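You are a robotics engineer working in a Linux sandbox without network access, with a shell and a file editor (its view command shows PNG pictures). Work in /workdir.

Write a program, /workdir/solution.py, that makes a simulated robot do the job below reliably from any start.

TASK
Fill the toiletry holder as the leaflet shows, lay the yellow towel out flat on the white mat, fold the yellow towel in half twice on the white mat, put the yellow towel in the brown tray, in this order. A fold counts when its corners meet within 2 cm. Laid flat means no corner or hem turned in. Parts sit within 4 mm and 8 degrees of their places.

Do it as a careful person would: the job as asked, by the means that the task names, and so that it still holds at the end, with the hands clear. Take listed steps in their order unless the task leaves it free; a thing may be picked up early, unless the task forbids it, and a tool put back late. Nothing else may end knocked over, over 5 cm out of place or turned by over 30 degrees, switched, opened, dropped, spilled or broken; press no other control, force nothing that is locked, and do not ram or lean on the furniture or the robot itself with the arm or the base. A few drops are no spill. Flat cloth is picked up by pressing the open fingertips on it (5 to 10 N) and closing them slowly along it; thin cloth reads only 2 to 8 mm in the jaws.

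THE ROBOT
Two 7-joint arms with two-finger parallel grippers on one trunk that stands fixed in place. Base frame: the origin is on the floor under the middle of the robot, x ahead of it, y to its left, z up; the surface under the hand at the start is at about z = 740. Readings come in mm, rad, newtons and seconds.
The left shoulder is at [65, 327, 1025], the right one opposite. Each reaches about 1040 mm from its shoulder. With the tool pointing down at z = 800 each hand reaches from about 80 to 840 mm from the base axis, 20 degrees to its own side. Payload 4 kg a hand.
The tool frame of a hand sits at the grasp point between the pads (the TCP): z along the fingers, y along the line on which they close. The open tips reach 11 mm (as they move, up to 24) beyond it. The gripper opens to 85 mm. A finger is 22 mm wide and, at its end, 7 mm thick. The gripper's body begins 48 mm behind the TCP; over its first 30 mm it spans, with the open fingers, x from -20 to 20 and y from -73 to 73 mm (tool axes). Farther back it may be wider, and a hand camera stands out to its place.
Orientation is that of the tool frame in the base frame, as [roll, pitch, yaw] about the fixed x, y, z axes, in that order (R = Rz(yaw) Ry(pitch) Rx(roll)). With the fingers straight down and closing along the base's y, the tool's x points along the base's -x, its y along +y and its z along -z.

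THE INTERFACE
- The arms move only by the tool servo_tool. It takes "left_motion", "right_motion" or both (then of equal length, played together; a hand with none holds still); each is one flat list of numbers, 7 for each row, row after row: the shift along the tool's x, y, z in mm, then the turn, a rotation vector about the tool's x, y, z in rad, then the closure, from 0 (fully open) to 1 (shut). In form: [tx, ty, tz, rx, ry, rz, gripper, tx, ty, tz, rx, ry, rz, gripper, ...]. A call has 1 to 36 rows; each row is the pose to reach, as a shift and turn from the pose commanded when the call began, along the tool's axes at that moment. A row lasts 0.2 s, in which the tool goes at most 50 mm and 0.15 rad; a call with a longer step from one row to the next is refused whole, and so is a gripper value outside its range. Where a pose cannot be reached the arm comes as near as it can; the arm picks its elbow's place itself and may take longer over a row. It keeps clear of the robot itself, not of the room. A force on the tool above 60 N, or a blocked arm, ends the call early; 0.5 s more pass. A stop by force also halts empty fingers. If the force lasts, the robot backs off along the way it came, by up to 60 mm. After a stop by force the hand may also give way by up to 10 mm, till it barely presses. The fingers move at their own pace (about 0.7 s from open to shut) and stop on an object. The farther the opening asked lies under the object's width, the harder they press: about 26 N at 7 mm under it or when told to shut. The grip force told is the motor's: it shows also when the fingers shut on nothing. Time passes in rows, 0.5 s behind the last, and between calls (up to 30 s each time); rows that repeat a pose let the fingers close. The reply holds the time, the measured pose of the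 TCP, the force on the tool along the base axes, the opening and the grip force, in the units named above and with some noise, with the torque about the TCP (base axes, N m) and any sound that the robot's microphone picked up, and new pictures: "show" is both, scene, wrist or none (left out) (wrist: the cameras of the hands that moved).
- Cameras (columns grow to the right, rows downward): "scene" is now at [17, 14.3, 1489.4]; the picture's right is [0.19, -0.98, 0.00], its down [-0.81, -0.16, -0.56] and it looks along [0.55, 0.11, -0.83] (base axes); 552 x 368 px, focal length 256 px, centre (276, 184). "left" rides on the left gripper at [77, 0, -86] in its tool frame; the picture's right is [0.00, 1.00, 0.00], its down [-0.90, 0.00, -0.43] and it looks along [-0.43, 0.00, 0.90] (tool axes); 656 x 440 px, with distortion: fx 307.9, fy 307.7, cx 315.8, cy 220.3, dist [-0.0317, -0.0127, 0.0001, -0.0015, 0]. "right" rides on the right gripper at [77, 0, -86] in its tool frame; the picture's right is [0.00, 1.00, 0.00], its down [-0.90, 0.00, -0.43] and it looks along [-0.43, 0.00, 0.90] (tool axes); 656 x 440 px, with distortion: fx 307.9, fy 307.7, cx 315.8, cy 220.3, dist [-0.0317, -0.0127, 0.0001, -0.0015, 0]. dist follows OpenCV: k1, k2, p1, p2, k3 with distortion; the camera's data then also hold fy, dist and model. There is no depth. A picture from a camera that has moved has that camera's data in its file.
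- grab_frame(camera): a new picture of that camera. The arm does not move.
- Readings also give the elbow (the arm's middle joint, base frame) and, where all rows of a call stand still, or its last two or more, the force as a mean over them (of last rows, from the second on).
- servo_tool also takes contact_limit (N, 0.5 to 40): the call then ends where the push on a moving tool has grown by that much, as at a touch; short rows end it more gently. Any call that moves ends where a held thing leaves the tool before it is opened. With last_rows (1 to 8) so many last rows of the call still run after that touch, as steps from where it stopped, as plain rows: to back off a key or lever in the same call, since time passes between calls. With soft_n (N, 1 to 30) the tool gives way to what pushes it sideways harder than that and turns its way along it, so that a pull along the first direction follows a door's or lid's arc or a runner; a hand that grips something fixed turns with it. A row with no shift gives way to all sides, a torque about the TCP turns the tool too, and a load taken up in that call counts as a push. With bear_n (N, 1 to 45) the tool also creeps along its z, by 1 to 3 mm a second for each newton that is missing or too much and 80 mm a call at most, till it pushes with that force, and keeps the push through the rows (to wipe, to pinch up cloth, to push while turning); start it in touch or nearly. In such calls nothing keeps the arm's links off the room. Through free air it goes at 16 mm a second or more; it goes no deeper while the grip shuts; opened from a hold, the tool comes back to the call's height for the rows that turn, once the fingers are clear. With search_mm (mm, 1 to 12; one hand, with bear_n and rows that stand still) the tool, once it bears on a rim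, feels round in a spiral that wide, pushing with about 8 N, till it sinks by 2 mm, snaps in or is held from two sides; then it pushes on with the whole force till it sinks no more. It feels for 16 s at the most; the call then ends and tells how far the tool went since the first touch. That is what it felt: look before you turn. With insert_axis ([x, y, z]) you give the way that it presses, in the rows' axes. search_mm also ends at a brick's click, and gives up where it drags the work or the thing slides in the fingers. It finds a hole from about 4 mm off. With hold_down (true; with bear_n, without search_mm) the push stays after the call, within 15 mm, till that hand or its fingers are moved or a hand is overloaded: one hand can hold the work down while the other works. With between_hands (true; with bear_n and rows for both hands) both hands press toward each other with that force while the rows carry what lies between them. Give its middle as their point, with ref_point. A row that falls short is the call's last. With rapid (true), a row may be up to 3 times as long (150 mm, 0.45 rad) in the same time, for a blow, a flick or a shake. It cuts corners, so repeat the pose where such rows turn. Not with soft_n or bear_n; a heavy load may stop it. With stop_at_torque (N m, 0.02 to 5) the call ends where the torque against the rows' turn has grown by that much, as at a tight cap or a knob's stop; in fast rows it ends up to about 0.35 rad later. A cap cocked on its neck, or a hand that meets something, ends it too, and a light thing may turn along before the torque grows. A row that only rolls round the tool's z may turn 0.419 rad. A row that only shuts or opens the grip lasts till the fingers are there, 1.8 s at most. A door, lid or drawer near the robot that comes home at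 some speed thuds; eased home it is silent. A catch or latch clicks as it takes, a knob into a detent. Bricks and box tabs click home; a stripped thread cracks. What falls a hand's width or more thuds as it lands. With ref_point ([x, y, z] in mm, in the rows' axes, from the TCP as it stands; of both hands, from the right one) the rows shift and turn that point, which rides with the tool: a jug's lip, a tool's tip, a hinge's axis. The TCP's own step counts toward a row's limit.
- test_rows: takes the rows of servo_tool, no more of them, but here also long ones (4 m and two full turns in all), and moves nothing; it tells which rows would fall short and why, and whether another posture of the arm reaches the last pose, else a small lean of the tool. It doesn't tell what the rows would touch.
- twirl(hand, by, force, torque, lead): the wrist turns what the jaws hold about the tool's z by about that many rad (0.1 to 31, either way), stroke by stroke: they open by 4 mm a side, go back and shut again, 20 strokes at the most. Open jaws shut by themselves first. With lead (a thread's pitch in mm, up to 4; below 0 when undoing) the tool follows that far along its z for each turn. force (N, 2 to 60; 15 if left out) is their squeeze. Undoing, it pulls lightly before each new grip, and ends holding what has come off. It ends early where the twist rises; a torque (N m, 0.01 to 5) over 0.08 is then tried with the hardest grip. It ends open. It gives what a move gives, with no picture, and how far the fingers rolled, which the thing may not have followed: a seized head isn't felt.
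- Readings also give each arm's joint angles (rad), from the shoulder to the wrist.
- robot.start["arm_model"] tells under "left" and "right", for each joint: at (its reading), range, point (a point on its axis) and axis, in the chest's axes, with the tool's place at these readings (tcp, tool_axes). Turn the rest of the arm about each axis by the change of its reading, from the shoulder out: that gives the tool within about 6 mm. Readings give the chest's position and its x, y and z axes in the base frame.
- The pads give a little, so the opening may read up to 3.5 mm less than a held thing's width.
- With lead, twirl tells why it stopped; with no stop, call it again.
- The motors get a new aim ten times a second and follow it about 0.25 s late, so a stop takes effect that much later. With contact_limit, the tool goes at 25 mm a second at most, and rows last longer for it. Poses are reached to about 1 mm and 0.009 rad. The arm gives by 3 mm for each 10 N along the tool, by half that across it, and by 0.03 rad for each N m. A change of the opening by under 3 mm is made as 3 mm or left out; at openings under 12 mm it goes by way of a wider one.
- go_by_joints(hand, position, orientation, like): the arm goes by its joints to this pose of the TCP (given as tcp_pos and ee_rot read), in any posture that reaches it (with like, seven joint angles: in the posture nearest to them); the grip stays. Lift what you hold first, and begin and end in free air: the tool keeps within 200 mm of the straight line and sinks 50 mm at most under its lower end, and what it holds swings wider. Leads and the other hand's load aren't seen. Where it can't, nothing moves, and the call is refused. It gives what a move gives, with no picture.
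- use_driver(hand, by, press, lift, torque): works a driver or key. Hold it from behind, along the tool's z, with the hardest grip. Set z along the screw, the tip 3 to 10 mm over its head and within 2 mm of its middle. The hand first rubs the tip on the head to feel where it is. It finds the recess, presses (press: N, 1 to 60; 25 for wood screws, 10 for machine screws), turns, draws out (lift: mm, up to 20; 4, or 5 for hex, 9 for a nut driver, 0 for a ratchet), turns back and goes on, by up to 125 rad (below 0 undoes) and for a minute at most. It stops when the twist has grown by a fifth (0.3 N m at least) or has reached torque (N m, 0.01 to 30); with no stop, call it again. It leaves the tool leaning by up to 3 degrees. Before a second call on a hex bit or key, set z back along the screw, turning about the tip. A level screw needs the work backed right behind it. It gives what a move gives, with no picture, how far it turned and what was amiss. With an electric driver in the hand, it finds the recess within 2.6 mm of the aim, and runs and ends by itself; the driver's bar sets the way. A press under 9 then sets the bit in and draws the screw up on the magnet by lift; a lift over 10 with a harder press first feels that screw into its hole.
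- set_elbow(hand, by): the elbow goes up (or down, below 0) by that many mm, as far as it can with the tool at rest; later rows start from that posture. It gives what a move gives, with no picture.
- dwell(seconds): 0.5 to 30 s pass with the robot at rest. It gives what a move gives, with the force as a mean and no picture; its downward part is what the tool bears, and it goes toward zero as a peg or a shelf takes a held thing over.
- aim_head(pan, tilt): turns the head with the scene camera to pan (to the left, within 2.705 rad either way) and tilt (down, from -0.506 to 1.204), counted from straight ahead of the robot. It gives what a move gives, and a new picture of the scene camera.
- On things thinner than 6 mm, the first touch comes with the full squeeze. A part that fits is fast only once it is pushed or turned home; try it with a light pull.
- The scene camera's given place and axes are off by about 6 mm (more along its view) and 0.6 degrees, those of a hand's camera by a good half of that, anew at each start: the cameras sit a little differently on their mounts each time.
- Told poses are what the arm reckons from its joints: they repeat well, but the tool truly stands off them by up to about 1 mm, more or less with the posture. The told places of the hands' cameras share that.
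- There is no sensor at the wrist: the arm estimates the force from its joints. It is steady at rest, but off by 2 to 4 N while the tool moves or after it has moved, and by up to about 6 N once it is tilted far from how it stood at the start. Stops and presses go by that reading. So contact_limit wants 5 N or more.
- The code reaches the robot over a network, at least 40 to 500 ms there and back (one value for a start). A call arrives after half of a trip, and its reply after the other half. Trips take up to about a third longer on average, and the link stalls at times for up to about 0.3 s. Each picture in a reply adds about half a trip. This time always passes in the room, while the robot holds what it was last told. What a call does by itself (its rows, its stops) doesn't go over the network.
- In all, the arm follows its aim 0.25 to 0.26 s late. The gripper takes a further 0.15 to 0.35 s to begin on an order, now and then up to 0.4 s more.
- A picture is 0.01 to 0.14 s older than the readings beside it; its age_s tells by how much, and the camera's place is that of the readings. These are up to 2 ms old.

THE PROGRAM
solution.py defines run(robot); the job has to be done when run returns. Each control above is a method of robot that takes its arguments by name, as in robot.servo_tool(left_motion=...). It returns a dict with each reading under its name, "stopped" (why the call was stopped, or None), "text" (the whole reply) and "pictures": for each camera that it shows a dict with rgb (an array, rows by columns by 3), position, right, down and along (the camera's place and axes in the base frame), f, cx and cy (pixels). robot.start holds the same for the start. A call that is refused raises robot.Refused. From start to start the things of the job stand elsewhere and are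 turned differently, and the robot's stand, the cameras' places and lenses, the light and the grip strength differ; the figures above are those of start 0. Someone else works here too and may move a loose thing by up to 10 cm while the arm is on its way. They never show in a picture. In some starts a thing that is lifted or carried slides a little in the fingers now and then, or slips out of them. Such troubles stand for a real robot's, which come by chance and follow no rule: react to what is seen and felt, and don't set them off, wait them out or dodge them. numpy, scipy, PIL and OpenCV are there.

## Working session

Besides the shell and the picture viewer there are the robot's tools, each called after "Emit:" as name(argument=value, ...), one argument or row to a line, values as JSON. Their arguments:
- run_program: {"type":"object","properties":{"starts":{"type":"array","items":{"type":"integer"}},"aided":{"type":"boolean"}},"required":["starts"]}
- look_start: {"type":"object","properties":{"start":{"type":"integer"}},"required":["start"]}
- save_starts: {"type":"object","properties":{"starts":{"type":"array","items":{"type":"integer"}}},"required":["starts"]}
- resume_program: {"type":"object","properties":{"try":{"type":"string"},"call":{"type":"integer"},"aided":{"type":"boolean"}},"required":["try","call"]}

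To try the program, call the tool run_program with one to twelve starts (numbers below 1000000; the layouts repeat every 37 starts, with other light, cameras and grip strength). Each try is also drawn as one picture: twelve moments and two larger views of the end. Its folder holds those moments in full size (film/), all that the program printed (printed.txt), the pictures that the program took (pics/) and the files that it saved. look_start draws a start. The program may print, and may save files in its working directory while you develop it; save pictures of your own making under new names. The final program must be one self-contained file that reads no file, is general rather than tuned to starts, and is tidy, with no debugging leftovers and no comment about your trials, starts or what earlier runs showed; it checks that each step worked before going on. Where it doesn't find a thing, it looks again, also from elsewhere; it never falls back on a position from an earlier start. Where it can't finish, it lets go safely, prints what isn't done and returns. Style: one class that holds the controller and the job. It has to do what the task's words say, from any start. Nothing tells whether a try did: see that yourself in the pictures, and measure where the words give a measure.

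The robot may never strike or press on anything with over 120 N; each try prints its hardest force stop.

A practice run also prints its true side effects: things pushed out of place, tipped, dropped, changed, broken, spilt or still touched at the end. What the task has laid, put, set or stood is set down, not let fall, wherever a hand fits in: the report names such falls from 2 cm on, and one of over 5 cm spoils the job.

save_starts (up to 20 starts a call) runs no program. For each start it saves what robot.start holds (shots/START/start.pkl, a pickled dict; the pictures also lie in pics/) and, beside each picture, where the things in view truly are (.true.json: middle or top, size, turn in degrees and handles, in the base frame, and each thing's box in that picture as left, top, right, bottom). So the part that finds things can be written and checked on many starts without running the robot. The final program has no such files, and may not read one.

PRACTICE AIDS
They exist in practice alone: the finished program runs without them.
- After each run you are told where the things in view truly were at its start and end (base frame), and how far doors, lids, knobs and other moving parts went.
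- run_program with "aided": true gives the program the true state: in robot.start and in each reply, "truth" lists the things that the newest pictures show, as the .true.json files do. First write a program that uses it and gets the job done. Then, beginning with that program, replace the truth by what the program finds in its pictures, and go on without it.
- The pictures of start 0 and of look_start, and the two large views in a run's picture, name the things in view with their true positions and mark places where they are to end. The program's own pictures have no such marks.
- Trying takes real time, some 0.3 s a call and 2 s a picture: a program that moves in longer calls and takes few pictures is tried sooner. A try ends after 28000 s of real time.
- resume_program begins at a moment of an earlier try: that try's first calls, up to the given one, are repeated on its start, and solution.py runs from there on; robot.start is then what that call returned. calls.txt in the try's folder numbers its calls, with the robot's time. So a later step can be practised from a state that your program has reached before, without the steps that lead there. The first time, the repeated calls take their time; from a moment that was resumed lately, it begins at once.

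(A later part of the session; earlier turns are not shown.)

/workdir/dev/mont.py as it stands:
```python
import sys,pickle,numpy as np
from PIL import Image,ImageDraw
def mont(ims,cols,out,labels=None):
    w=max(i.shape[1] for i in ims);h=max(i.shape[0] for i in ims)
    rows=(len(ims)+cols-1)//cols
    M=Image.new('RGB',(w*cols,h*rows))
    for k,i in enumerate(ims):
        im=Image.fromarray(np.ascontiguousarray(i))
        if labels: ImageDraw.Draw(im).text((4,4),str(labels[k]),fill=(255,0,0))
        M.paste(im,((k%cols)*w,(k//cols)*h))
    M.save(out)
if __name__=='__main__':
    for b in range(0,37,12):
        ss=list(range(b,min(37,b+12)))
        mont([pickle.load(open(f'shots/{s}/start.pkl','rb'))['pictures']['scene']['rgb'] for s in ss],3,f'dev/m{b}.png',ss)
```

View /workdir/dev/m0.png

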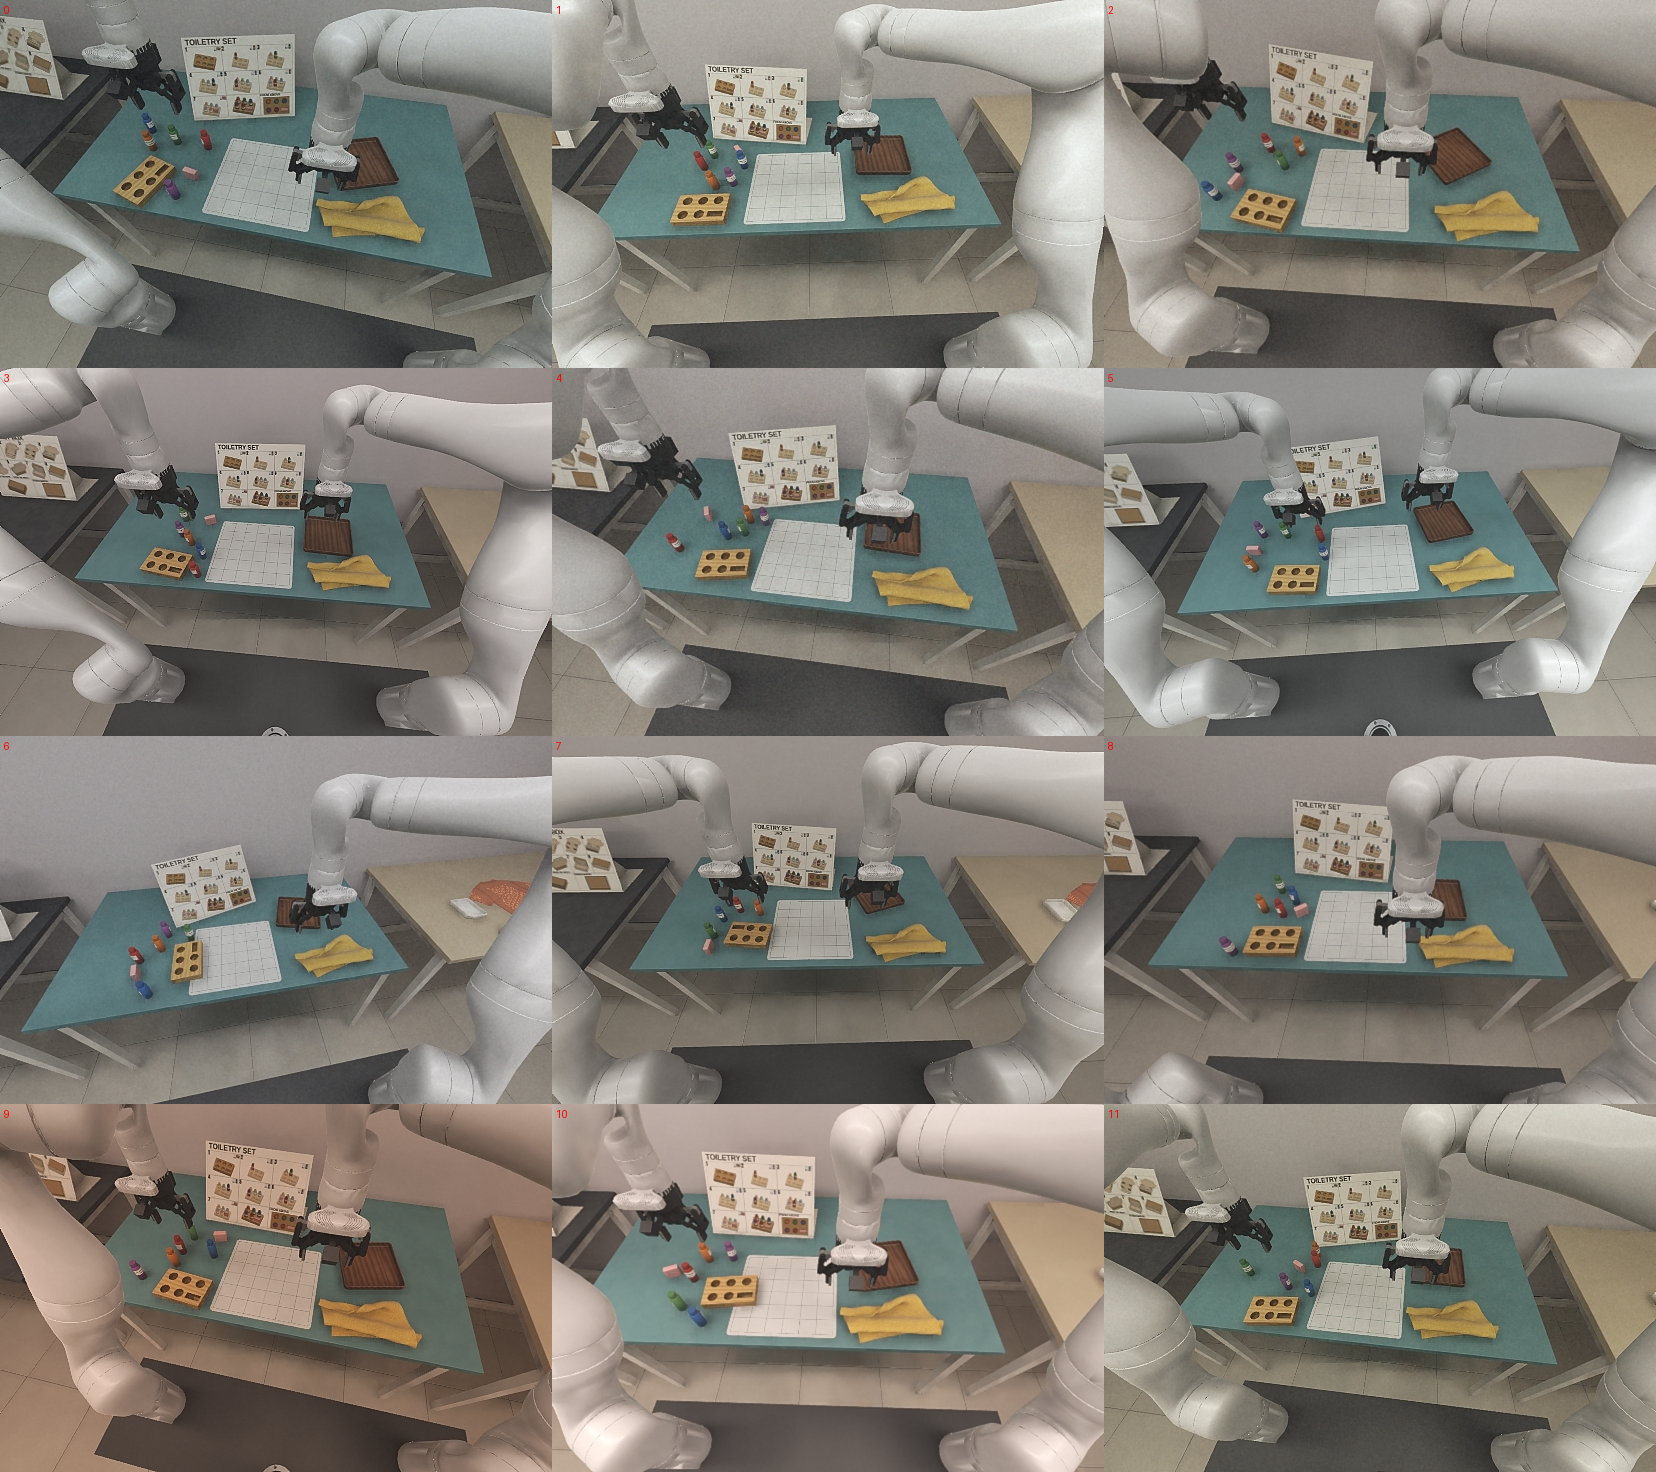

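```bash
cd /workdir; python3 - <<'E'
import json,numpy as np,pickle
for s in range(37):
    T={}
    for c in ['scene','left','right']:
        for t in json.load(open(f'/workdir/shots/{s}/pics/000_{c}.true.json'))['things']:
            T[t['name']+('_top' if 'top' in t else '')]=t
    t=T['yellow towel']
    c=np.array(t['centre'])
    st=pickle.load(open(f'shots/{s}/start.pkl','rb'))
    print(s,t['centre'],(np.array(t['own_corners'])-[c[0],c[1],740]).astype(int).tolist(),t['lies_open'],t['top_z'], 'L',st['left_tcp_pos'],st['left_joint angles'],'R',st['right_tcp_pos'],st['right_joint angles'])
E
```

```text
0 [440.0, -202.0, 752.0] [[-81, 103, 3], [-7, -173, 5], [74, -90, 3], [10, 167, 21]] 0.46 773.0 L [444.1, 374.2, 1088.6] [2.072, -0.73, 1.347, 1.552, 0.721, 1.733, 2.492] R [375.4, -21.7, 994.1] [0.731, 0.363, -0.054, 1.583, 0.021, 1.197, 2.351]
1 [531.0, -301.0, 752.0] [[-87, 98, 3], [4, -173, 5], [79, -85, 3], [0, 167, 21]] 0.46 773.0 L [501.1, 339.1, 1075.1] [0.634, 0.415, 1.014, 1.412, -0.351, 1.504, -2.777] R [536.4, -85.1, 996.5] [0.182, 0.641, -0.559, 1.21, 0.33, 1.379, 2.429]
2 [424.0, -325.0, 752.0] [[-86, 99, 3], [2, -173, 5], [78, -86, 3], [1, 167, 21]] 0.46 773.0 L [515.5, 432.0, 1053.8] [0.443, 0.545, 1.145, 1.381, -0.492, 1.522, -2.475] R [375.0, -26.3, 1042.1] [0.695, 0.321, -0.093, 1.485, 0.026, 1.335, 2.347]
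3 [494.0, -249.0, 752.0] [[-81, 103, 3], [-7, -173, 5], [74, -90, 3], [10, 167, 21]] 0.46 773.0 L [435.6, 325.4, 1079.5] [2.157, -0.71, 1.346, 1.607, 0.695, 1.688, 2.358] R [534.4, -96.4, 1015.3] [0.155, 0.614, -0.571, 1.196, 0.321, 1.417, 2.454]
4 [436.0, -255.0, 752.0] [[-74, 108, 3], [-17, -173, 5], [68, -95, 3], [20, 166, 21]] 0.46 773.0 L [445.1, 441.7, 1088.5] [0.422, 0.276, 0.953, 1.503, -0.223, 1.478, -2.611] R [373.1, -44.3, 1077.6] [0.648, 0.276, -0.12, 1.435, 0.033, 1.433, 2.374]
5 [431.0, -392.0, 752.0] [[-86, 99, 3], [3, -173, 5], [79, -86, 3], [1, 167, 21]] 0.46 773.0 L [503.4, 205.2, 985.8] [-0.237, 0.538, -0.813, 1.517, 0.401, 1.262, 2.513] R [515.4, -173.8, 1022.4] [-0.133, 0.548, -0.787, 1.361, 0.386, 1.388, 2.492]
6 [532.0, -364.0, 752.0] [[-84, 101, 3], [-2, -173, 5], [76, -88, 3], [5, 167, 21]] 0.46 773.0 L [387.9, 672.1, 997.9] [-0.853, 0.433, -0.066, 1.461, 0.03, 1.248, -2.356] R [414.0, -199.3, 1075.1] [-0.525, 0.386, -1.248, 1.56, 0.368, 1.461, 2.402]
7 [524.0, -350.0, 752.0] [[-83, 101, 3], [-3, -173, 5], [76, -89, 3], [6, 167, 21]] 0.46 773.0 L [492.8, 229.2, 1046.4] [-0.22, 0.408, -0.672, 1.436, 0.253, 1.382, 2.681] R [443.9, -121.0, 1073.9] [0.152, 0.344, -0.499, 1.393, 0.164, 1.443, 2.494]
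8 [524.0, -274.0, 752.0] [[-80, 104, 3], [-9, -173, 5], [73, -91, 3], [12, 167, 21]] 0.45 773.0 L [335.8, 712.2, 1016.2] [-1.03, 0.419, -0.124, 1.424, 0.052, 1.304, -2.238] R [373.4, -49.7, 1033.6] [0.597, 0.29, -0.176, 1.56, 0.056, 1.293, 2.361]
9 [425.0, -203.0, 752.0] [[-73, 109, 3], [-20, -172, 5], [67, -96, 3], [22, 166, 21]] 0.46 773.0 L [476.3, 408.2, 1016.0] [0.466, 0.391, 0.935, 1.618, -0.323, 1.299, -2.62] R [376.0, -13.9, 1082.4] [0.791, 0.325, 0.014, 1.347, -0.005, 1.47, 2.363]
10 [427.0, -203.0, 752.0] [[-81, 103, 3], [-6, -173, 5], [74, -90, 3], [9, 167, 21]] 0.46 773.0 L [499.8, 374.9, 1028.4] [0.501, 0.419, 0.902, 1.529, -0.332, 1.353, -2.71] R [374.2, -47.1, 1029.0] [0.62, 0.298, -0.15, 1.564, 0.047, 1.283, 2.363]
11 [447.0, -202.0, 752.0] [[-79, 104, 3], [-9, -173, 5], [72, -91, 3], [12, 167, 21]] 0.46 773.0 L [455.7, 430.1, 1047.2] [0.162, 0.262, 0.545, 1.581, -0.138, 1.339, -2.744] R [375.4, -28.3, 1072.0] [0.723, 0.304, -0.052, 1.41, 0.017, 1.428, 2.365]
12 [437.0, -248.0, 752.0] [[-76, 106, 3], [-14, -173, 5], [70, -93, 3], [17, 166, 21]] 0.45 773.0 L [507.1, 349.1, 1005.9] [-0.712, 0.606, -1.126, 1.513, 0.552, 1.372, 2.688] R [533.8, -102.7, 1020.6] [0.141, 0.604, -0.576, 1.196, 0.318, 1.428, 2.463]
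13 [466.0, -288.0, 752.0] [[-80, 104, 3], [-8, -173, 5], [73, -91, 3], [11, 167, 21]] 0.45 773.0 L [325.6, 719.6, 1029.3] [-0.803, 0.405, 0.264, 1.408, -0.106, 1.34, -2.072] R [536.0, -88.6, 1017.3] [0.182, 0.623, -0.555, 1.169, 0.318, 1.429, 2.447]
14 [531.0, -249.0, 752.0] [[-77, 106, 3], [-13, -173, 5], [70, -93, 3], [16, 166, 21]] 0.46 773.0 L [334.3, 713.6, 1016.5] [-0.976, 0.414, -0.035, 1.429, 0.014, 1.299, -2.201] R [535.2, -95.2, 998.5] [0.169, 0.621, -0.539, 1.229, 0.311, 1.37, 2.456]
15 [434.0, -248.0, 752.0] [[-70, 110, 3], [-24, -172, 5], [64, -98, 3], [26, 165, 21]] 0.46 773.0 L [490.1, 464.9, 1041.7] [0.401, 0.511, 1.152, 1.47, -0.468, 1.459, -2.389] R [534.0, -103.2, 1001.5] [0.161, 0.604, -0.524, 1.244, 0.295, 1.365, 2.477]
16 [436.0, -259.0, 752.0] [[-87, 98, 3], [4, -173, 5], [79, -85, 3], [-1, 167, 21]] 0.46 773.0 L [449.2, 306.5, 1086.9] [-0.826, 0.564, -1.499, 1.491, 0.564, 1.599, 2.499] R [375.1, -23.6, 1048.8] [0.703, 0.323, -0.091, 1.461, 0.03, 1.358, 2.347]
17 [440.0, -339.0, 752.0] [[-73, 108, 3], [-19, -172, 5], [67, -96, 3], [22, 166, 21]] 0.46 773.0 L [460.2, 289.5, 1087.7] [-0.56, 0.34, -0.934, 1.456, 0.272, 1.482, 2.772] R [447.4, -105.7, 1093.5] [0.246, 0.354, -0.417, 1.302, 0.141, 1.513, 2.494]
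18 [425.0, -246.0, 752.0] [[-80, 104, 3], [-8, -173, 5], [73, -91, 3], [11, 167, 21]] 0.46 773.0 L [508.9, 367.0, 1067.3] [0.305, 0.36, 0.581, 1.395, -0.197, 1.443, -2.873] R [449.4, -96.4, 1059.8] [0.271, 0.38, -0.403, 1.374, 0.148, 1.417, 2.471]
19 [479.0, -300.0, 752.0] [[-72, 109, 3], [-20, -172, 5], [66, -96, 3], [23, 165, 21]] 0.46 773.0 L [470.4, 272.4, 1082.7] [-0.443, 0.349, -0.836, 1.435, 0.258, 1.471, 2.754] R [440.6, -131.2, 1072.5] [-0.005, 0.365, -0.71, 1.417, 0.236, 1.445, 2.44]
20 [484.0, -305.0, 752.0] [[-76, 106, 3], [-15, -173, 5], [70, -94, 3], [17, 166, 21]] 0.46 773.0 L [501.6, 376.0, 992.9] [0.475, 0.452, 0.867, 1.599, -0.358, 1.258, -2.688] R [450.7, -91.6, 1068.5] [0.286, 0.386, -0.396, 1.337, 0.147, 1.447, 2.466]
21 [431.0, -338.0, 752.0] [[-86, 99, 3], [2, -173, 5], [78, -86, 3], [1, 167, 21]] 0.46 773.0 L [493.4, 390.9, 1013.4] [0.641, 0.555, 1.265, 1.583, -0.536, 1.4, -2.466] R [450.1, -88.8, 1065.0] [0.356, 0.377, -0.293, 1.346, 0.106, 1.435, 2.498]
22 [445.0, -305.0, 753.0] [[-76, 105, 3], [-9, -173, 5], [74, -92, 3], [21, 168, 22]] 0.43 776.0 L [423.2, 179.4, 1073.6] [-0.017, 0.239, -0.525, 1.529, 0.12, 1.405, 2.627] R [513.3, -177.2, 1026.6] [-0.145, 0.541, -0.799, 1.36, 0.386, 1.4, 2.499]
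23 [530.0, -301.0, 752.0] [[-78, 105, 3], [-11, -173, 5], [72, -92, 3], [14, 167, 21]] 0.46 773.0 L [374.6, 681.7, 1029.0] [-0.67, 0.407, 0.264, 1.407, -0.106, 1.342, -2.204] R [510.9, -184.7, 1008.8] [-0.199, 0.56, -0.855, 1.419, 0.424, 1.353, 2.471]
24 [488.0, -300.0, 752.0] [[-82, 102, 3], [-5, -173, 5], [75, -89, 3], [8, 167, 21]] 0.46 773.0 L [545.1, 418.9, 997.5] [0.401, 0.618, 1.028, 1.419, -0.529, 1.395, -2.51] R [373.6, -43.2, 1064.4] [0.623, 0.284, -0.157, 1.466, 0.045, 1.395, 2.361]
25 [423.0, -295.0, 752.0] [[-79, 104, 3], [-9, -173, 5], [72, -91, 3], [12, 167, 21]] 0.46 773.0 L [537.7, 322.3, 989.5] [-0.463, 0.569, -0.792, 1.447, 0.41, 1.297, 2.78] R [451.0, -93.8, 1087.2] [0.253, 0.384, -0.447, 1.288, 0.164, 1.506, 2.456]
26 [475.0, -210.0, 752.0] [[-83, 101, 3], [-3, -173, 5], [76, -88, 3], [6, 167, 21]] 0.45 773.0 L [241.0, 626.2, 1054.9] [-0.962, 0.098, 0.073, 1.728, -0.009, 1.312, -2.105] R [373.4, -43.5, 1051.2] [0.609, 0.291, -0.176, 1.501, 0.054, 1.353, 2.351]
27 [529.0, -331.0, 752.0] [[-76, 106, 3], [-14, -173, 5], [70, -93, 3], [17, 166, 21]] 0.45 773.0 L [462.3, 285.0, 1092.3] [-0.497, 0.323, -0.852, 1.436, 0.241, 1.491, 2.796] R [522.1, -147.9, 1024.4] [-0.028, 0.56, -0.703, 1.3, 0.353, 1.403, 2.489]
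28 [433.0, -335.0, 752.0] [[-87, 98, 3], [3, -173, 5], [79, -86, 3], [0, 167, 21]] 0.45 773.0 L [470.7, 271.4, 1009.5] [-0.621, 0.555, -1.208, 1.611, 0.529, 1.347, 2.487] R [445.7, -112.6, 1052.9] [0.105, 0.387, -0.602, 1.426, 0.22, 1.395, 2.429]
29 [539.0, -413.0, 752.0] [[-82, 102, 3], [-4, -173, 5], [75, -89, 3], [7, 167, 21]] 0.46 773.0 L [307.7, 575.1, 1066.6] [-0.757, 0.098, 0.03, 1.689, -0.003, 1.354, -2.354] R [502.0, -208.5, 1026.8] [-0.284, 0.522, -0.902, 1.431, 0.41, 1.382, 2.513]
30 [423.0, -340.0, 752.0] [[-85, 100, 3], [0, -173, 5], [77, -87, 3], [4, 167, 21]] 0.45 773.0 L [476.2, 262.0, 1047.0] [-0.511, 0.452, -1.026, 1.503, 0.389, 1.407, 2.608] R [424.8, -175.9, 1064.8] [-0.204, 0.3, -0.806, 1.539, 0.218, 1.393, 2.522]
31 [422.0, -315.0, 752.0] [[-78, 105, 3], [-12, -173, 5], [71, -93, 3], [15, 167, 21]] 0.46 773.0 L [474.0, 266.7, 1088.0] [-0.227, 0.298, -0.525, 1.412, 0.148, 1.471, 2.848] R [434.6, -150.4, 1053.9] [-0.056, 0.337, -0.7, 1.511, 0.218, 1.372, 2.484]
32 [431.0, -339.0, 752.0] [[-78, 105, 3], [-12, -173, 5], [71, -93, 3], [15, 167, 21]] 0.46 773.0 L [480.9, 253.2, 1011.4] [-0.386, 0.438, -0.834, 1.569, 0.335, 1.286, 2.644] R [447.6, -104.4, 1084.2] [0.23, 0.361, -0.44, 1.326, 0.15, 1.484, 2.484]
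33 [430.0, -425.0, 752.0] [[-85, 100, 3], [0, -173, 5], [77, -87, 3], [3, 167, 21]] 0.46 773.0 L [504.3, 202.2, 1039.2] [-0.269, 0.527, -0.915, 1.386, 0.415, 1.428, 2.505] R [508.8, -193.4, 1014.8] [-0.232, 0.553, -0.885, 1.422, 0.431, 1.367, 2.471]
34 [421.0, -306.0, 752.0] [[-83, 101, 3], [-3, -173, 5], [76, -88, 3], [6, 167, 21]] 0.46 773.0 L [495.2, 385.0, 1021.9] [0.639, 0.529, 1.227, 1.56, -0.503, 1.407, -2.512] R [453.7, -75.1, 1060.7] [0.319, 0.414, -0.394, 1.321, 0.157, 1.435, 2.436]
35 [433.0, -266.0, 752.0] [[-90, 96, 3], [9, -173, 5], [81, -83, 3], [-5, 167, 21]] 0.46 773.0 L [440.3, 318.6, 1044.9] [-0.885, 0.672, -1.602, 1.627, 0.668, 1.548, 2.395] R [532.6, -108.7, 1025.1] [0.14, 0.588, -0.552, 1.201, 0.298, 1.429, 2.485]
36 [537.0, -336.0, 752.0] [[-84, 100, 3], [-1, -173, 5], [76, -88, 3], [5, 167, 21]] 0.46 773.0 L [463.4, 283.1, 1076.4] [2.36, -0.775, 1.382, 1.524, 0.77, 1.737, 2.253] R [533.3, -104.8, 995.7] [0.145, 0.611, -0.545, 1.26, 0.309, 1.351, 2.468]
```

View /workdir/dev/m12.png

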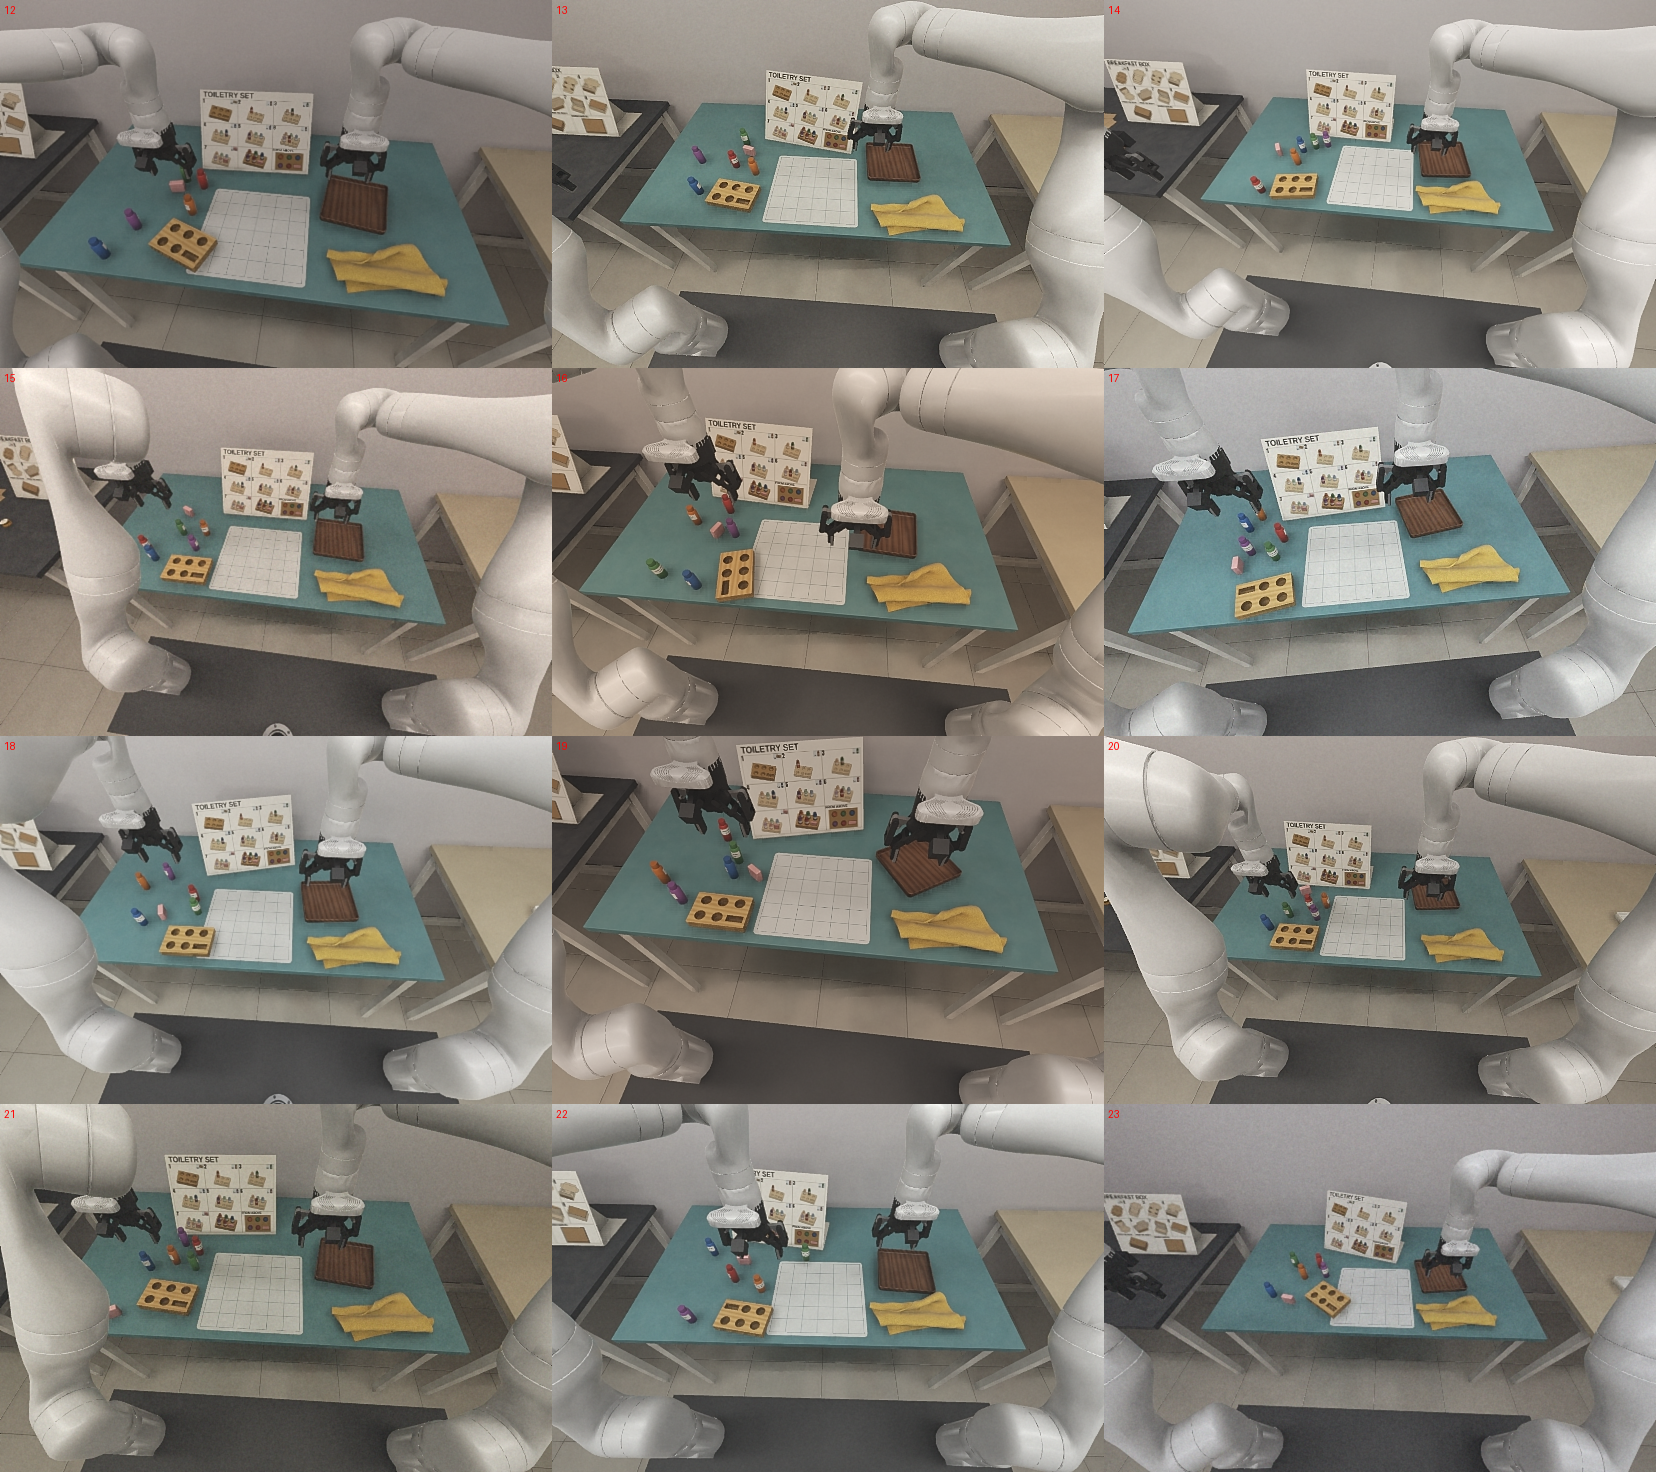

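```bash
cd /workdir; cat > dev/base.py <<'E'
import numpy as np, cv2, time, pickle
from scipy.spatial.transform import Rotation as Rot
def down(yaw=0.0, lean=0.0):
    R0=np.array([[-1.,0,0],[0,1,0],[0,0,-1]])
    return Rot.from_euler('z',yaw).as_matrix()@Rot.from_euler('y',-lean).as_matrix()@R0
class B:
    def __init__(s,robot):
        s.r=robot; s.st=dict(robot.start); s.g={'left':0.,'right':0.}; s.n=0
    def upd(s,rep):
        s.st.update(rep); return rep
    def pose(s,h):
        return np.array(s.st[h+'_tcp_pos'],float),Rot.from_euler('xyz',s.st[h+'_ee_rot']).as_matrix()
    def go(s,left=None,right=None,step=40,**kw):
        T={h:t for h,t in (('left',left),('right',right)) if t is not None}
        n=1;D={}
        for h,t in T.items():
            p,R=s.pose(h)
            d=R.T@(np.array(t[0],float)-p); w=Rot.from_matrix(R.T@t[1]).as_rotvec()
            if len(t)>2: s.g[h]=t[2]
            D[h]=(d,w); n=max(n,int(np.ceil(max(np.linalg.norm(d)/step,np.linalg.norm(w)/0.14))))
        for h,(d,w) in D.items():
            rows=[]
            for k in list(range(1,n+1))+[n]: rows+=list(d*k/n)+list(w*k/n)+[s.g[h]]
            kw[h+'_motion']=[float(x) for x in rows]
        t0=time.time()
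        rep=s.upd(s.r.servo_tool(**kw))
        print('go',{h:(np.round(t[0]).tolist(),s.st[h+'_tcp_pos'],s.st[h+'_joint angles'],s.st[h+'_ft_force'],s.st[h+'_gripper_width']) for h,t in T.items()},rep['stopped'],rep['clock'],round(time.time()-t0,1))
        return rep
    def pic(s,c):
        rep=s.r.grab_frame(camera=c); return rep['pictures'][c]
E
cat dev/base.py > solution.py; cat >> solution.py <<'E'
def run(robot):
    b=B(robot)
    r=b.go(left=([560,330,1000],down(0,0.9)),right=([460,-300,1100],down(0,-0.44)))
    print(r['text']); print(r.keys())
    b.pic('left'); b.pic('right')
    r=b.go(left=([660,300,930],down(0,0.75)),right=([400,-200,930],down(0,-0.44)))
    b.pic('left'); b.pic('right')
    r=b.go(left=([500,520,900],down(0,0.0)),right=([430,-200,850],down(0,0)))
    b.pic('left'); b.pic('right')
    r=b.go(left=([430,540,850],down(0,-0.44)))
    b.pic('left')
    r=robot.aim_head(pan=0.0,tilt=0.95); print(r['text'])
    r=robot.test_rows(left_motion=[0,0,-100,0,0,0,0, 0,0,-100,0,0,3.0,0, 0,0,-100,0,0,-3.0,0]); print(r)
E
```

```text
(no output)
```

Emit:
run_program(
  starts=[0],
)

```text
start 0: the program ran to its end; ended at 14 s after 13 calls; force stops 0; side effects: none; picture: runs/004_start0/film.png
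truly, at the start (base frame, mm): toiletry holder middle [435.0, 549.0, 754.0], turned -17.0 degrees; orange hair wash bottle middle [586.0, 602.0, 783.0], turned -42.0 degrees; green hair balm bottle middle [634.0, 525.0, 783.0], turned -119.0 degrees; blue shower gel bottle middle [673.0, 648.0, 783.0], turned 15.0 degrees; purple hand cream bottle middle [402.0, 429.0, 783.0], turned 156.0 degrees; red bath foam bottle middle [633.0, 399.0, 783.0], turned 165.0 degrees; pink soap bar middle [487.0, 404.0, 762.0], turned -100.0 degrees; yellow towel middle [440.0, -202.0, 752.0], its own corners [[359.0, -99.0, 743.0], [433.0, -375.0, 745.0], [514.0, -292.0, 743.0], [450.0, -35.0, 761.0]], 46% lying open; white mat top [530.0, 150.0, 742.0], turned -90.0 degrees; brown tray top [666.0, -171.0, 745.0], turned -71.0 degrees; brown tray middle [666.0, -171.0, 752.0], turned -71.0 degrees
truly, at the end (base frame, mm): toiletry holder middle [435.0, 549.0, 754.0], turned -17.0 degrees; orange hair wash bottle middle [586.0, 602.0, 783.0], turned -42.0 degrees; green hair balm bottle middle [634.0, 525.0, 783.0], turned -119.0 degrees; blue shower gel bottle middle [673.0, 648.0, 783.0], turned 15.0 degrees; purple hand cream bottle middle [402.0, 429.0, 783.0], turned 156.0 degrees; red bath foam bottle middle [633.0, 399.0, 783.0], turned 165.0 degrees; pink soap bar middle [487.0, 404.0, 762.0], turned -100.0 degrees; yellow towel middle [440.0, -202.0, 752.0], its own corners [[359.0, -99.0, 743.0], [433.0, -375.0, 745.0], [514.0, -292.0, 743.0], [450.0, -35.0, 761.0]], 46% lying open; white mat top [530.0, 150.0, 742.0], turned -90.0 degrees; brown tray top [666.0, -171.0, 745.0], turned -71.0 degrees; brown tray middle [666.0, -171.0, 752.0], turned -71.0 degrees
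ts allow a turn about the tool's z of: [6.283, -0.349]
chest position: [0.3, 0.1, 1024.8]
chest axes: [[1.0, -0.0001, -0.0001], [0.0001, 1.0, 0.0], [0.0001, 0.0, 1.0]]
head pan, tilt: [0.194, 0.976]
dict_keys(['stopped', 'text', 'clock', 'left_tcp_pos', 'left_ee_rot', 'left_ft_force', 'left_torque', 'left_gripper_width', 'left_grip_force', 'left_joint angles', 'left_elbow', 'right_tcp_pos', 'right_ee_rot', 'right_ft_force', 'right_torque', 'right_gripper_width', 'right_grip_force', 'right_joint angles', 'right_elbow', "left joints allow a turn about the tool's z of", "right joints allow a turn about the tool's z of", 'chest position', 'chest axes', 'head pan, tilt', 'pictures'])
go {'left': ([660, 300, 930], [660.9, 300.7, 930.3], [2.384, -0.908, 1.819, 2.012, 1.88, 0.892, 1.62], [2.0, 0.6, 1.0], 85.3), 'right': ([400, -200, 930], [400.0, -200.5, 929.5], [0.162, 0.574, -0.162, 1.576, -0.047, 1.417, 2.841], [-0.4, -0.5, -1.2], 85.3)} None 5.8 2.8
go {'left': ([500, 520, 900], [499.1, 519.0, 899.3], [1.984, -1.042, 1.672, 1.648, 1.04, 1.44, 2.716], [0.7, -0.6, 0.6], 85.3), 'right': ([430, -200, 850], [430.3, -199.9, 850.8], [0.244, 0.473, -0.126, 1.97, 0.093, 0.703, 2.714], [-0.2, 0.6, -0.7], 85.3)} None 9.1 2.9
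go {'left': ([430, 540, 850], [430.1, 540.2, 850.7], [2.131, -1.162, 1.869, 1.477, 0.976, 1.756, 2.789], [-1.1, -0.4, -0.3], 85.3)} None 11.6 2.2
clock: 13.3
left_tcp_pos: [429.9, 540.3, 850.8]
left_ee_rot: [3.135, -0.443, -3.134]
left_ft_force: [-1.2, -0.4, -0.4]
left_torque: [0.01, -0.13, -0.17]
left_gripper_width: 85.3
left_grip_force: 0.0
left_joint angles: [2.131, -1.162, 1.869, 1.477, 0.976, 1.756, 2.789]
left_elbow: [275.1, 647.9, 1197.9]
right_tcp_pos: [430.4, -200.0, 850.9]
right_ee_rot: [-3.14, 0.002, 3.14]
right_ft_force: [-0.5, 0.0, -0.7]
right_torque: [-0.07, -0.16, 0.09]
right_gripper_width: 85.3
right_grip_force: 0.1
right_joint angles: [0.243, 0.473, -0.126, 1.969, 0.093, 0.703, 2.714]
right_elbow: [246.9, -289.0, 1400.0]
chest position: [0.2, 0.1, 1024.8]
chest axes: [[1.0, 0.0, 0.0], [0.0, 1.0, 0.0], [0.0, 0.0, 1.0]]
head pan, tilt: [0.0, 0.949]
{'stopped': None, 'text': 'left hand would fall short: row 2, 3 (row 2: joint 6, 7 at its end (1 is at the shoulder); short by 1.0 mm and 2.775 rad; another posture of the arm reaches the last pose)', 'left hand would fall short': 'row 2, 3 (row 2: joint 6, 7 at its end (1 is at the shoulder); short by 1.0 mm and 2.775 rad; another posture of the arm reaches the last pose)', 'pictures': {}}
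```

```bash
cd /workdir; ls runs/004_start0 runs/004_start0/*/; head -30 runs/004_start0/printed.txt; cat runs/004_start0/calls.txt | cut -c1-200
```

```text
runs/004_start0:
calls.txt
film
film.png
pics
printed.txt
solution.py

runs/004_start0/film/:
00_0s.png
01_0s.png
02_6s.png
03_6s.png
04_6s.png
05_12s.png
06_12s.png
07_13s.png
08_13s.png
09_13s.png
10_14s.png
11_14s.png

runs/004_start0/pics/:
000_left.json
000_left.png
000_right.json
000_right.png
000_scene.json
000_scene.png
002_left.json
002_left.png
003_right.json
003_right.png
006_left.json
006_left.png
007_right.json
007_right.png
009_left.json
009_left.png
010_right.json
010_right.png
013_left.json
013_left.png
014_scene.json
014_scene.png
go {'left': ([560, 330, 1000], [559.9, 329.8, 999.7], [2.011, -0.728, 1.497, 2.354, 1.958, 0.876, 1.41], [1.7, -0.3, 3.8], 85.3), 'right': ([460, -300, 1100], [460.4, -299.8, 1099.5], [-0.007, 0.553, -0.117, 1.035, 0.014, 1.997, 3.037], [-0.8, 0.3, -1.2], 85.3)} None 2.9 3.3
clock: 2.9
left_tcp_pos: [559.9, 329.8, 999.7]
left_ee_rot: [-3.136, 0.899, -3.14]
left_ft_force: [1.7, -0.3, 3.8]
left_torque: [0.06, 0.35, -0.12]
left_gripper_width: 85.3
left_grip_force: 0.1
left_joint angles: [2.011, -0.728, 1.497, 2.354, 1.958, 0.876, 1.41]
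left_elbow: [186.9, 573.8, 1343.1]
right_tcp_pos: [460.4, -299.8, 1099.5]
right_ee_rot: [3.14, -0.443, 3.142]
right_ft_force: [-0.8, 0.3, -1.2]
right_torque: [-0.18, -0.21, 0.06]
right_gripper_width: 85.3
right_grip_force: 0.0
right_joint angles: [-0.007, 0.553, -0.117, 1.035, 0.014, 1.997, 3.037]
right_elbow: [280.9, -337.0, 1383.1]
left joints allow a turn about the tool's z of: [2.793, -4.887]
right joints allow a turn about the tool's z of: [6.283, -0.349]
chest position: [0.3, 0.1, 1024.8]
chest axes: [[1.0, -0.0001, -0.0001], [0.0001, 1.0, 0.0], [0.0001, 0.0, 1.0]]
head pan, tilt: [0.194, 0.976]
dict_keys(['stopped', 'text', 'clock', 'left_tcp_pos', 'left_ee_rot', 'left_ft_force', 'left_torque', 'left_gripper_width', 'left_grip_force', 'left_joint angles', 'left_elbow', 'right_tcp_pos', 'right_ee_rot', 'right_ft_force', 'right_torque', 'right_gripper_width', 'right_grip_force', 'right_joint angles', 'right_elbow', "left joints allow a turn about the tool's z of", "right joints allow a turn about the tool's z of", 'chest position', 'chest axes', 'head pan, tilt', 'pictures'])
go {'left': ([660, 300, 930], [660.9, 300.7, 930.3], [2.384, -0.908, 1.819, 2.012, 1.88, 0.892, 1.62], [2.0, 0.6, 1.0], 85.3), 'right': ([400, -200, 930], [400.0, -200.5, 929.5], [0.162, 0.574, -0.162, 1.576, -0.047, 1.417, 2.841], [-0.4, -0.5, -1.2], 85.3)} None 5.8 2.8
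go {'left': ([500, 520, 900], [499.1, 519.0, 899.3], [1.984, -1.042, 1.672, 1.648, 1.04, 1.44, 2.716], [0.7, -0.6, 0.6], 85.3), 'right': ([430, -200, 850], [430.3, -199.9, 850.8], [0.244, 0.473, -0.126, 1.97, 0.093, 0.703, 2.714], [-0.2, 0.6, -0.7], 85.3)} None 9.1 2.9
go {'left': ([430, 540, 850], [430.1, 540.2, 850.7], [2.131, -1.162, 1.869, 1.477, 0.976, 1.756, 2.789], [-1.1, -0.4, -0.3], 85.3)} None 11.6 2.2
clock: 13.3
left_tcp_pos: [429.9, 540.3, 850.8]
left_ee_rot: [3.135, -0.443, -3.134]
1 2.9 s servo_tool
2 3.1 s grab_frame
3 3.5 s grab_frame
4 5.8 s servo_tool
5 6.2 s grab_frame
6 6.6 s grab_frame
7 9.1 s servo_tool
8 9.3 s grab_frame
9 9.7 s grab_frame
10 11.6 s servo_tool
11 11.8 s grab_frame
12 13.3 s aim_head
13 13.7 s test_rows
```

```bash
cd /workdir; cat > dev/v.py <<'E'
import sys,numpy as np
from PIL import Image,ImageDraw
# usage: v.py out cols scale rot files...
out,cols,sc,rot=sys.argv[1],int(sys.argv[2]),float(sys.argv[3]),int(sys.argv[4])
ims=[]
for f in sys.argv[5:]:
    i=Image.open(f).convert('RGB')
    if rot and 'scene' not in f: i=i.rotate(rot)
    i=i.resize((int(i.width*sc),int(i.height*sc)),Image.BICUBIC); ImageDraw.Draw(i).text((3,3),'/'.join(f.split('/')[-3:]),fill=(255,0,0)); ims.append(i)
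w=max(i.width for i in ims);h=max(i.height for i in ims)
M=Image.new('RGB',(w*cols,h*((len(ims)+cols-1)//cols)))
for k,i in enumerate(ims): M.paste(i,((k%cols)*w,(k//cols)*h))
M.save(out)
E
P=runs/004_start0/pics; python3 dev/v.py dev/a.png 1 2.2 180 $P/006_left.png;  python3 dev/v.py dev/b.png 2 1.2 180 $P/002_left.png $P/007_right.png $P/009_left.png $P/013_left.png
```

```text
(no output)
```

View /workdir/dev/a.png

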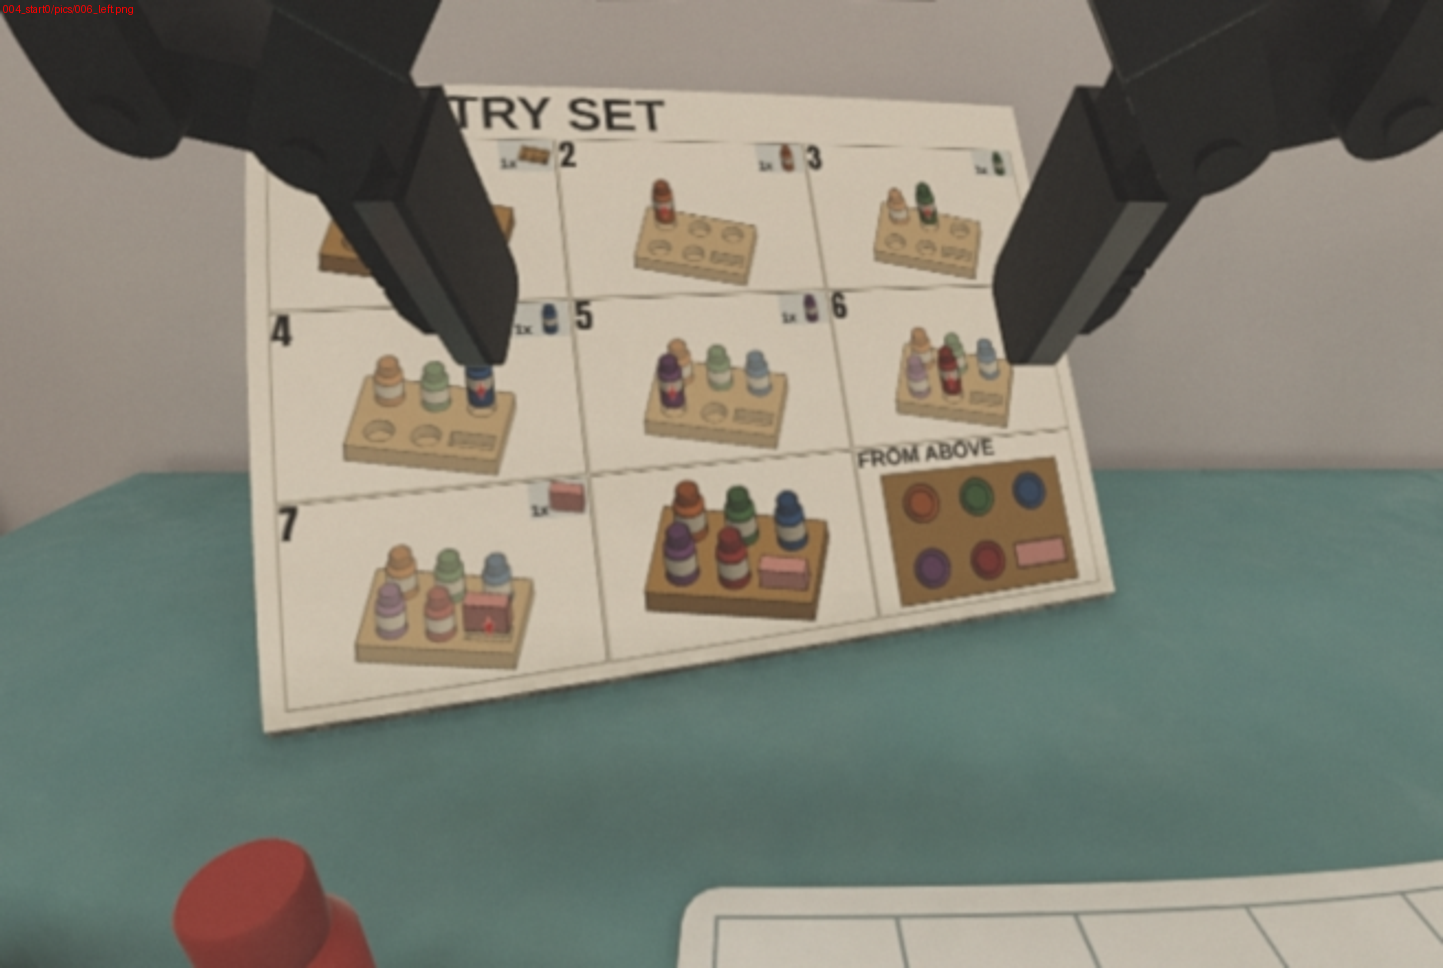

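View /workdir/dev/b.png

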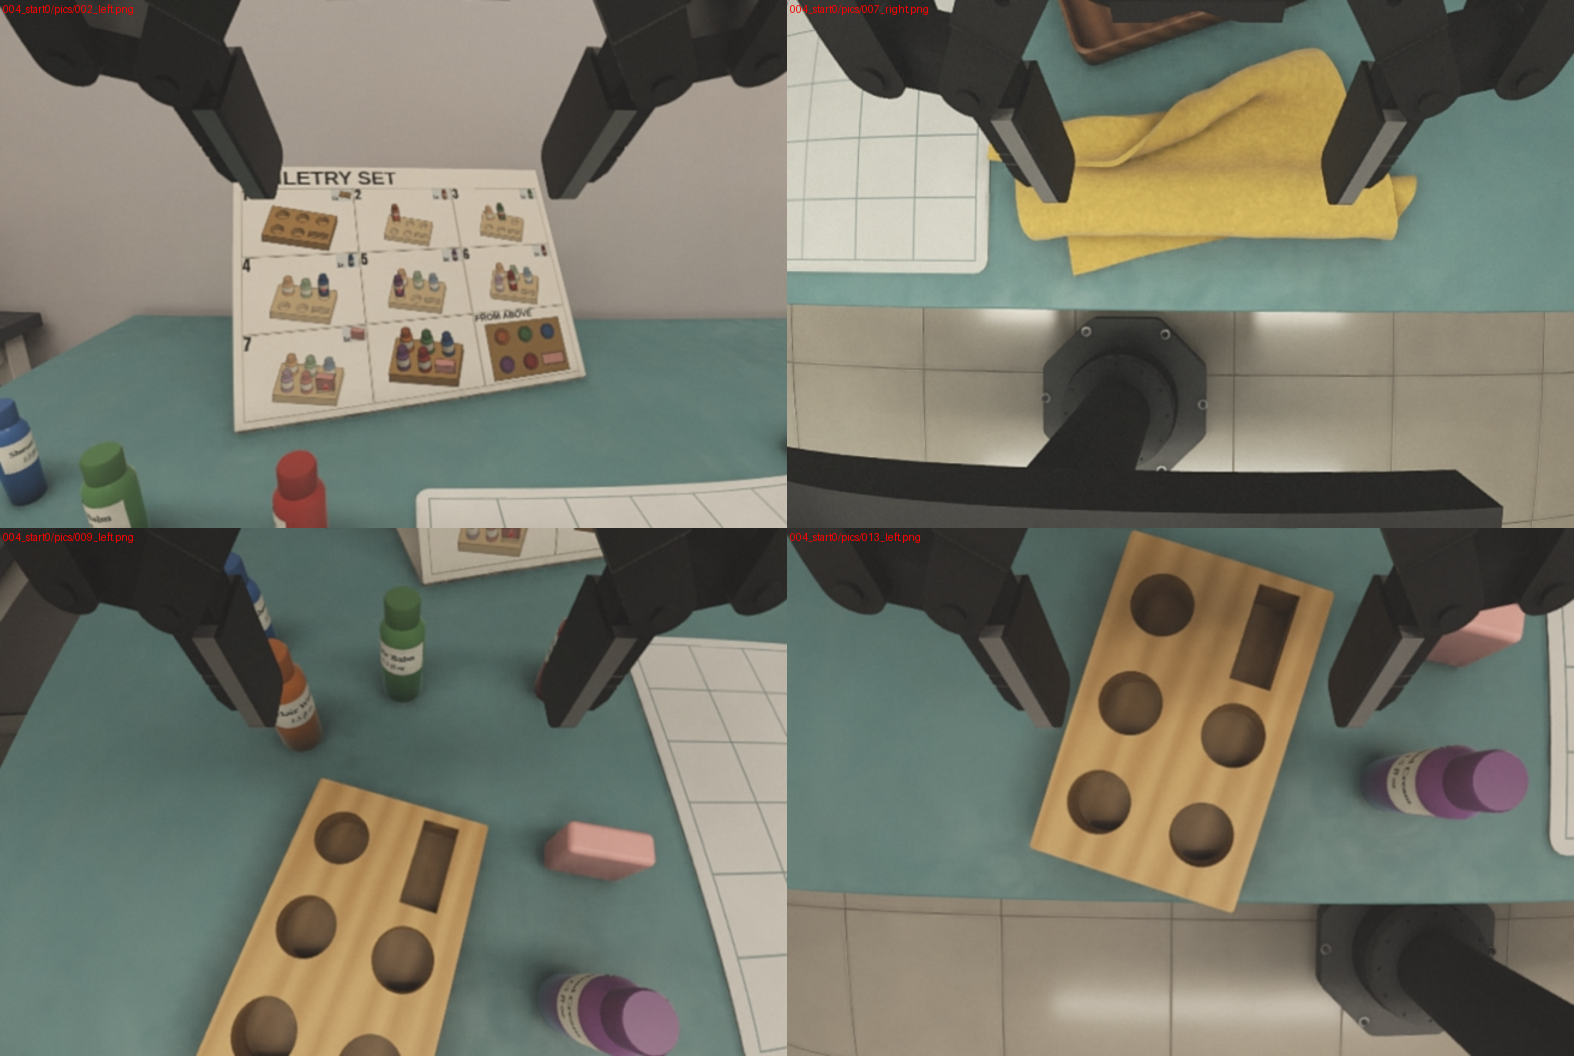

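```bash
cd /workdir; cat > dev/leaf.py <<'E'
import pickle,numpy as np,cv2,sys
sys.path.insert(0,'dev')
from mont import mont
ims=[];lab=[]
for s in range(37):
    p=pickle.load(open(f'shots/{s}/start.pkl','rb'))['pictures']['scene']
    import json
    T={t['name']:t for t in json.load(open(f'shots/{s}/pics/000_scene.true.json'))['things']}
    m=T['white mat']['top']
    X=np.array([m[0]+290,m[1]+120,800.])-p['position']
    u=p['cx']+p['f']*X@p['right']/(X@p['along']);v=p['cy']+p['f']*X@p['down']/(X@p['along'])
    c=cv2.getRectSubPix(p['rgb'],(110,60),(float(u),float(v)))
    ims.append(cv2.resize(c,None,fx=2.6,fy=2.6,interpolation=cv2.INTER_CUBIC));lab.append(s)
mont(ims,6,'dev/a.png',lab)
E
python3 dev/leaf.py
```

```text
(no output)
```

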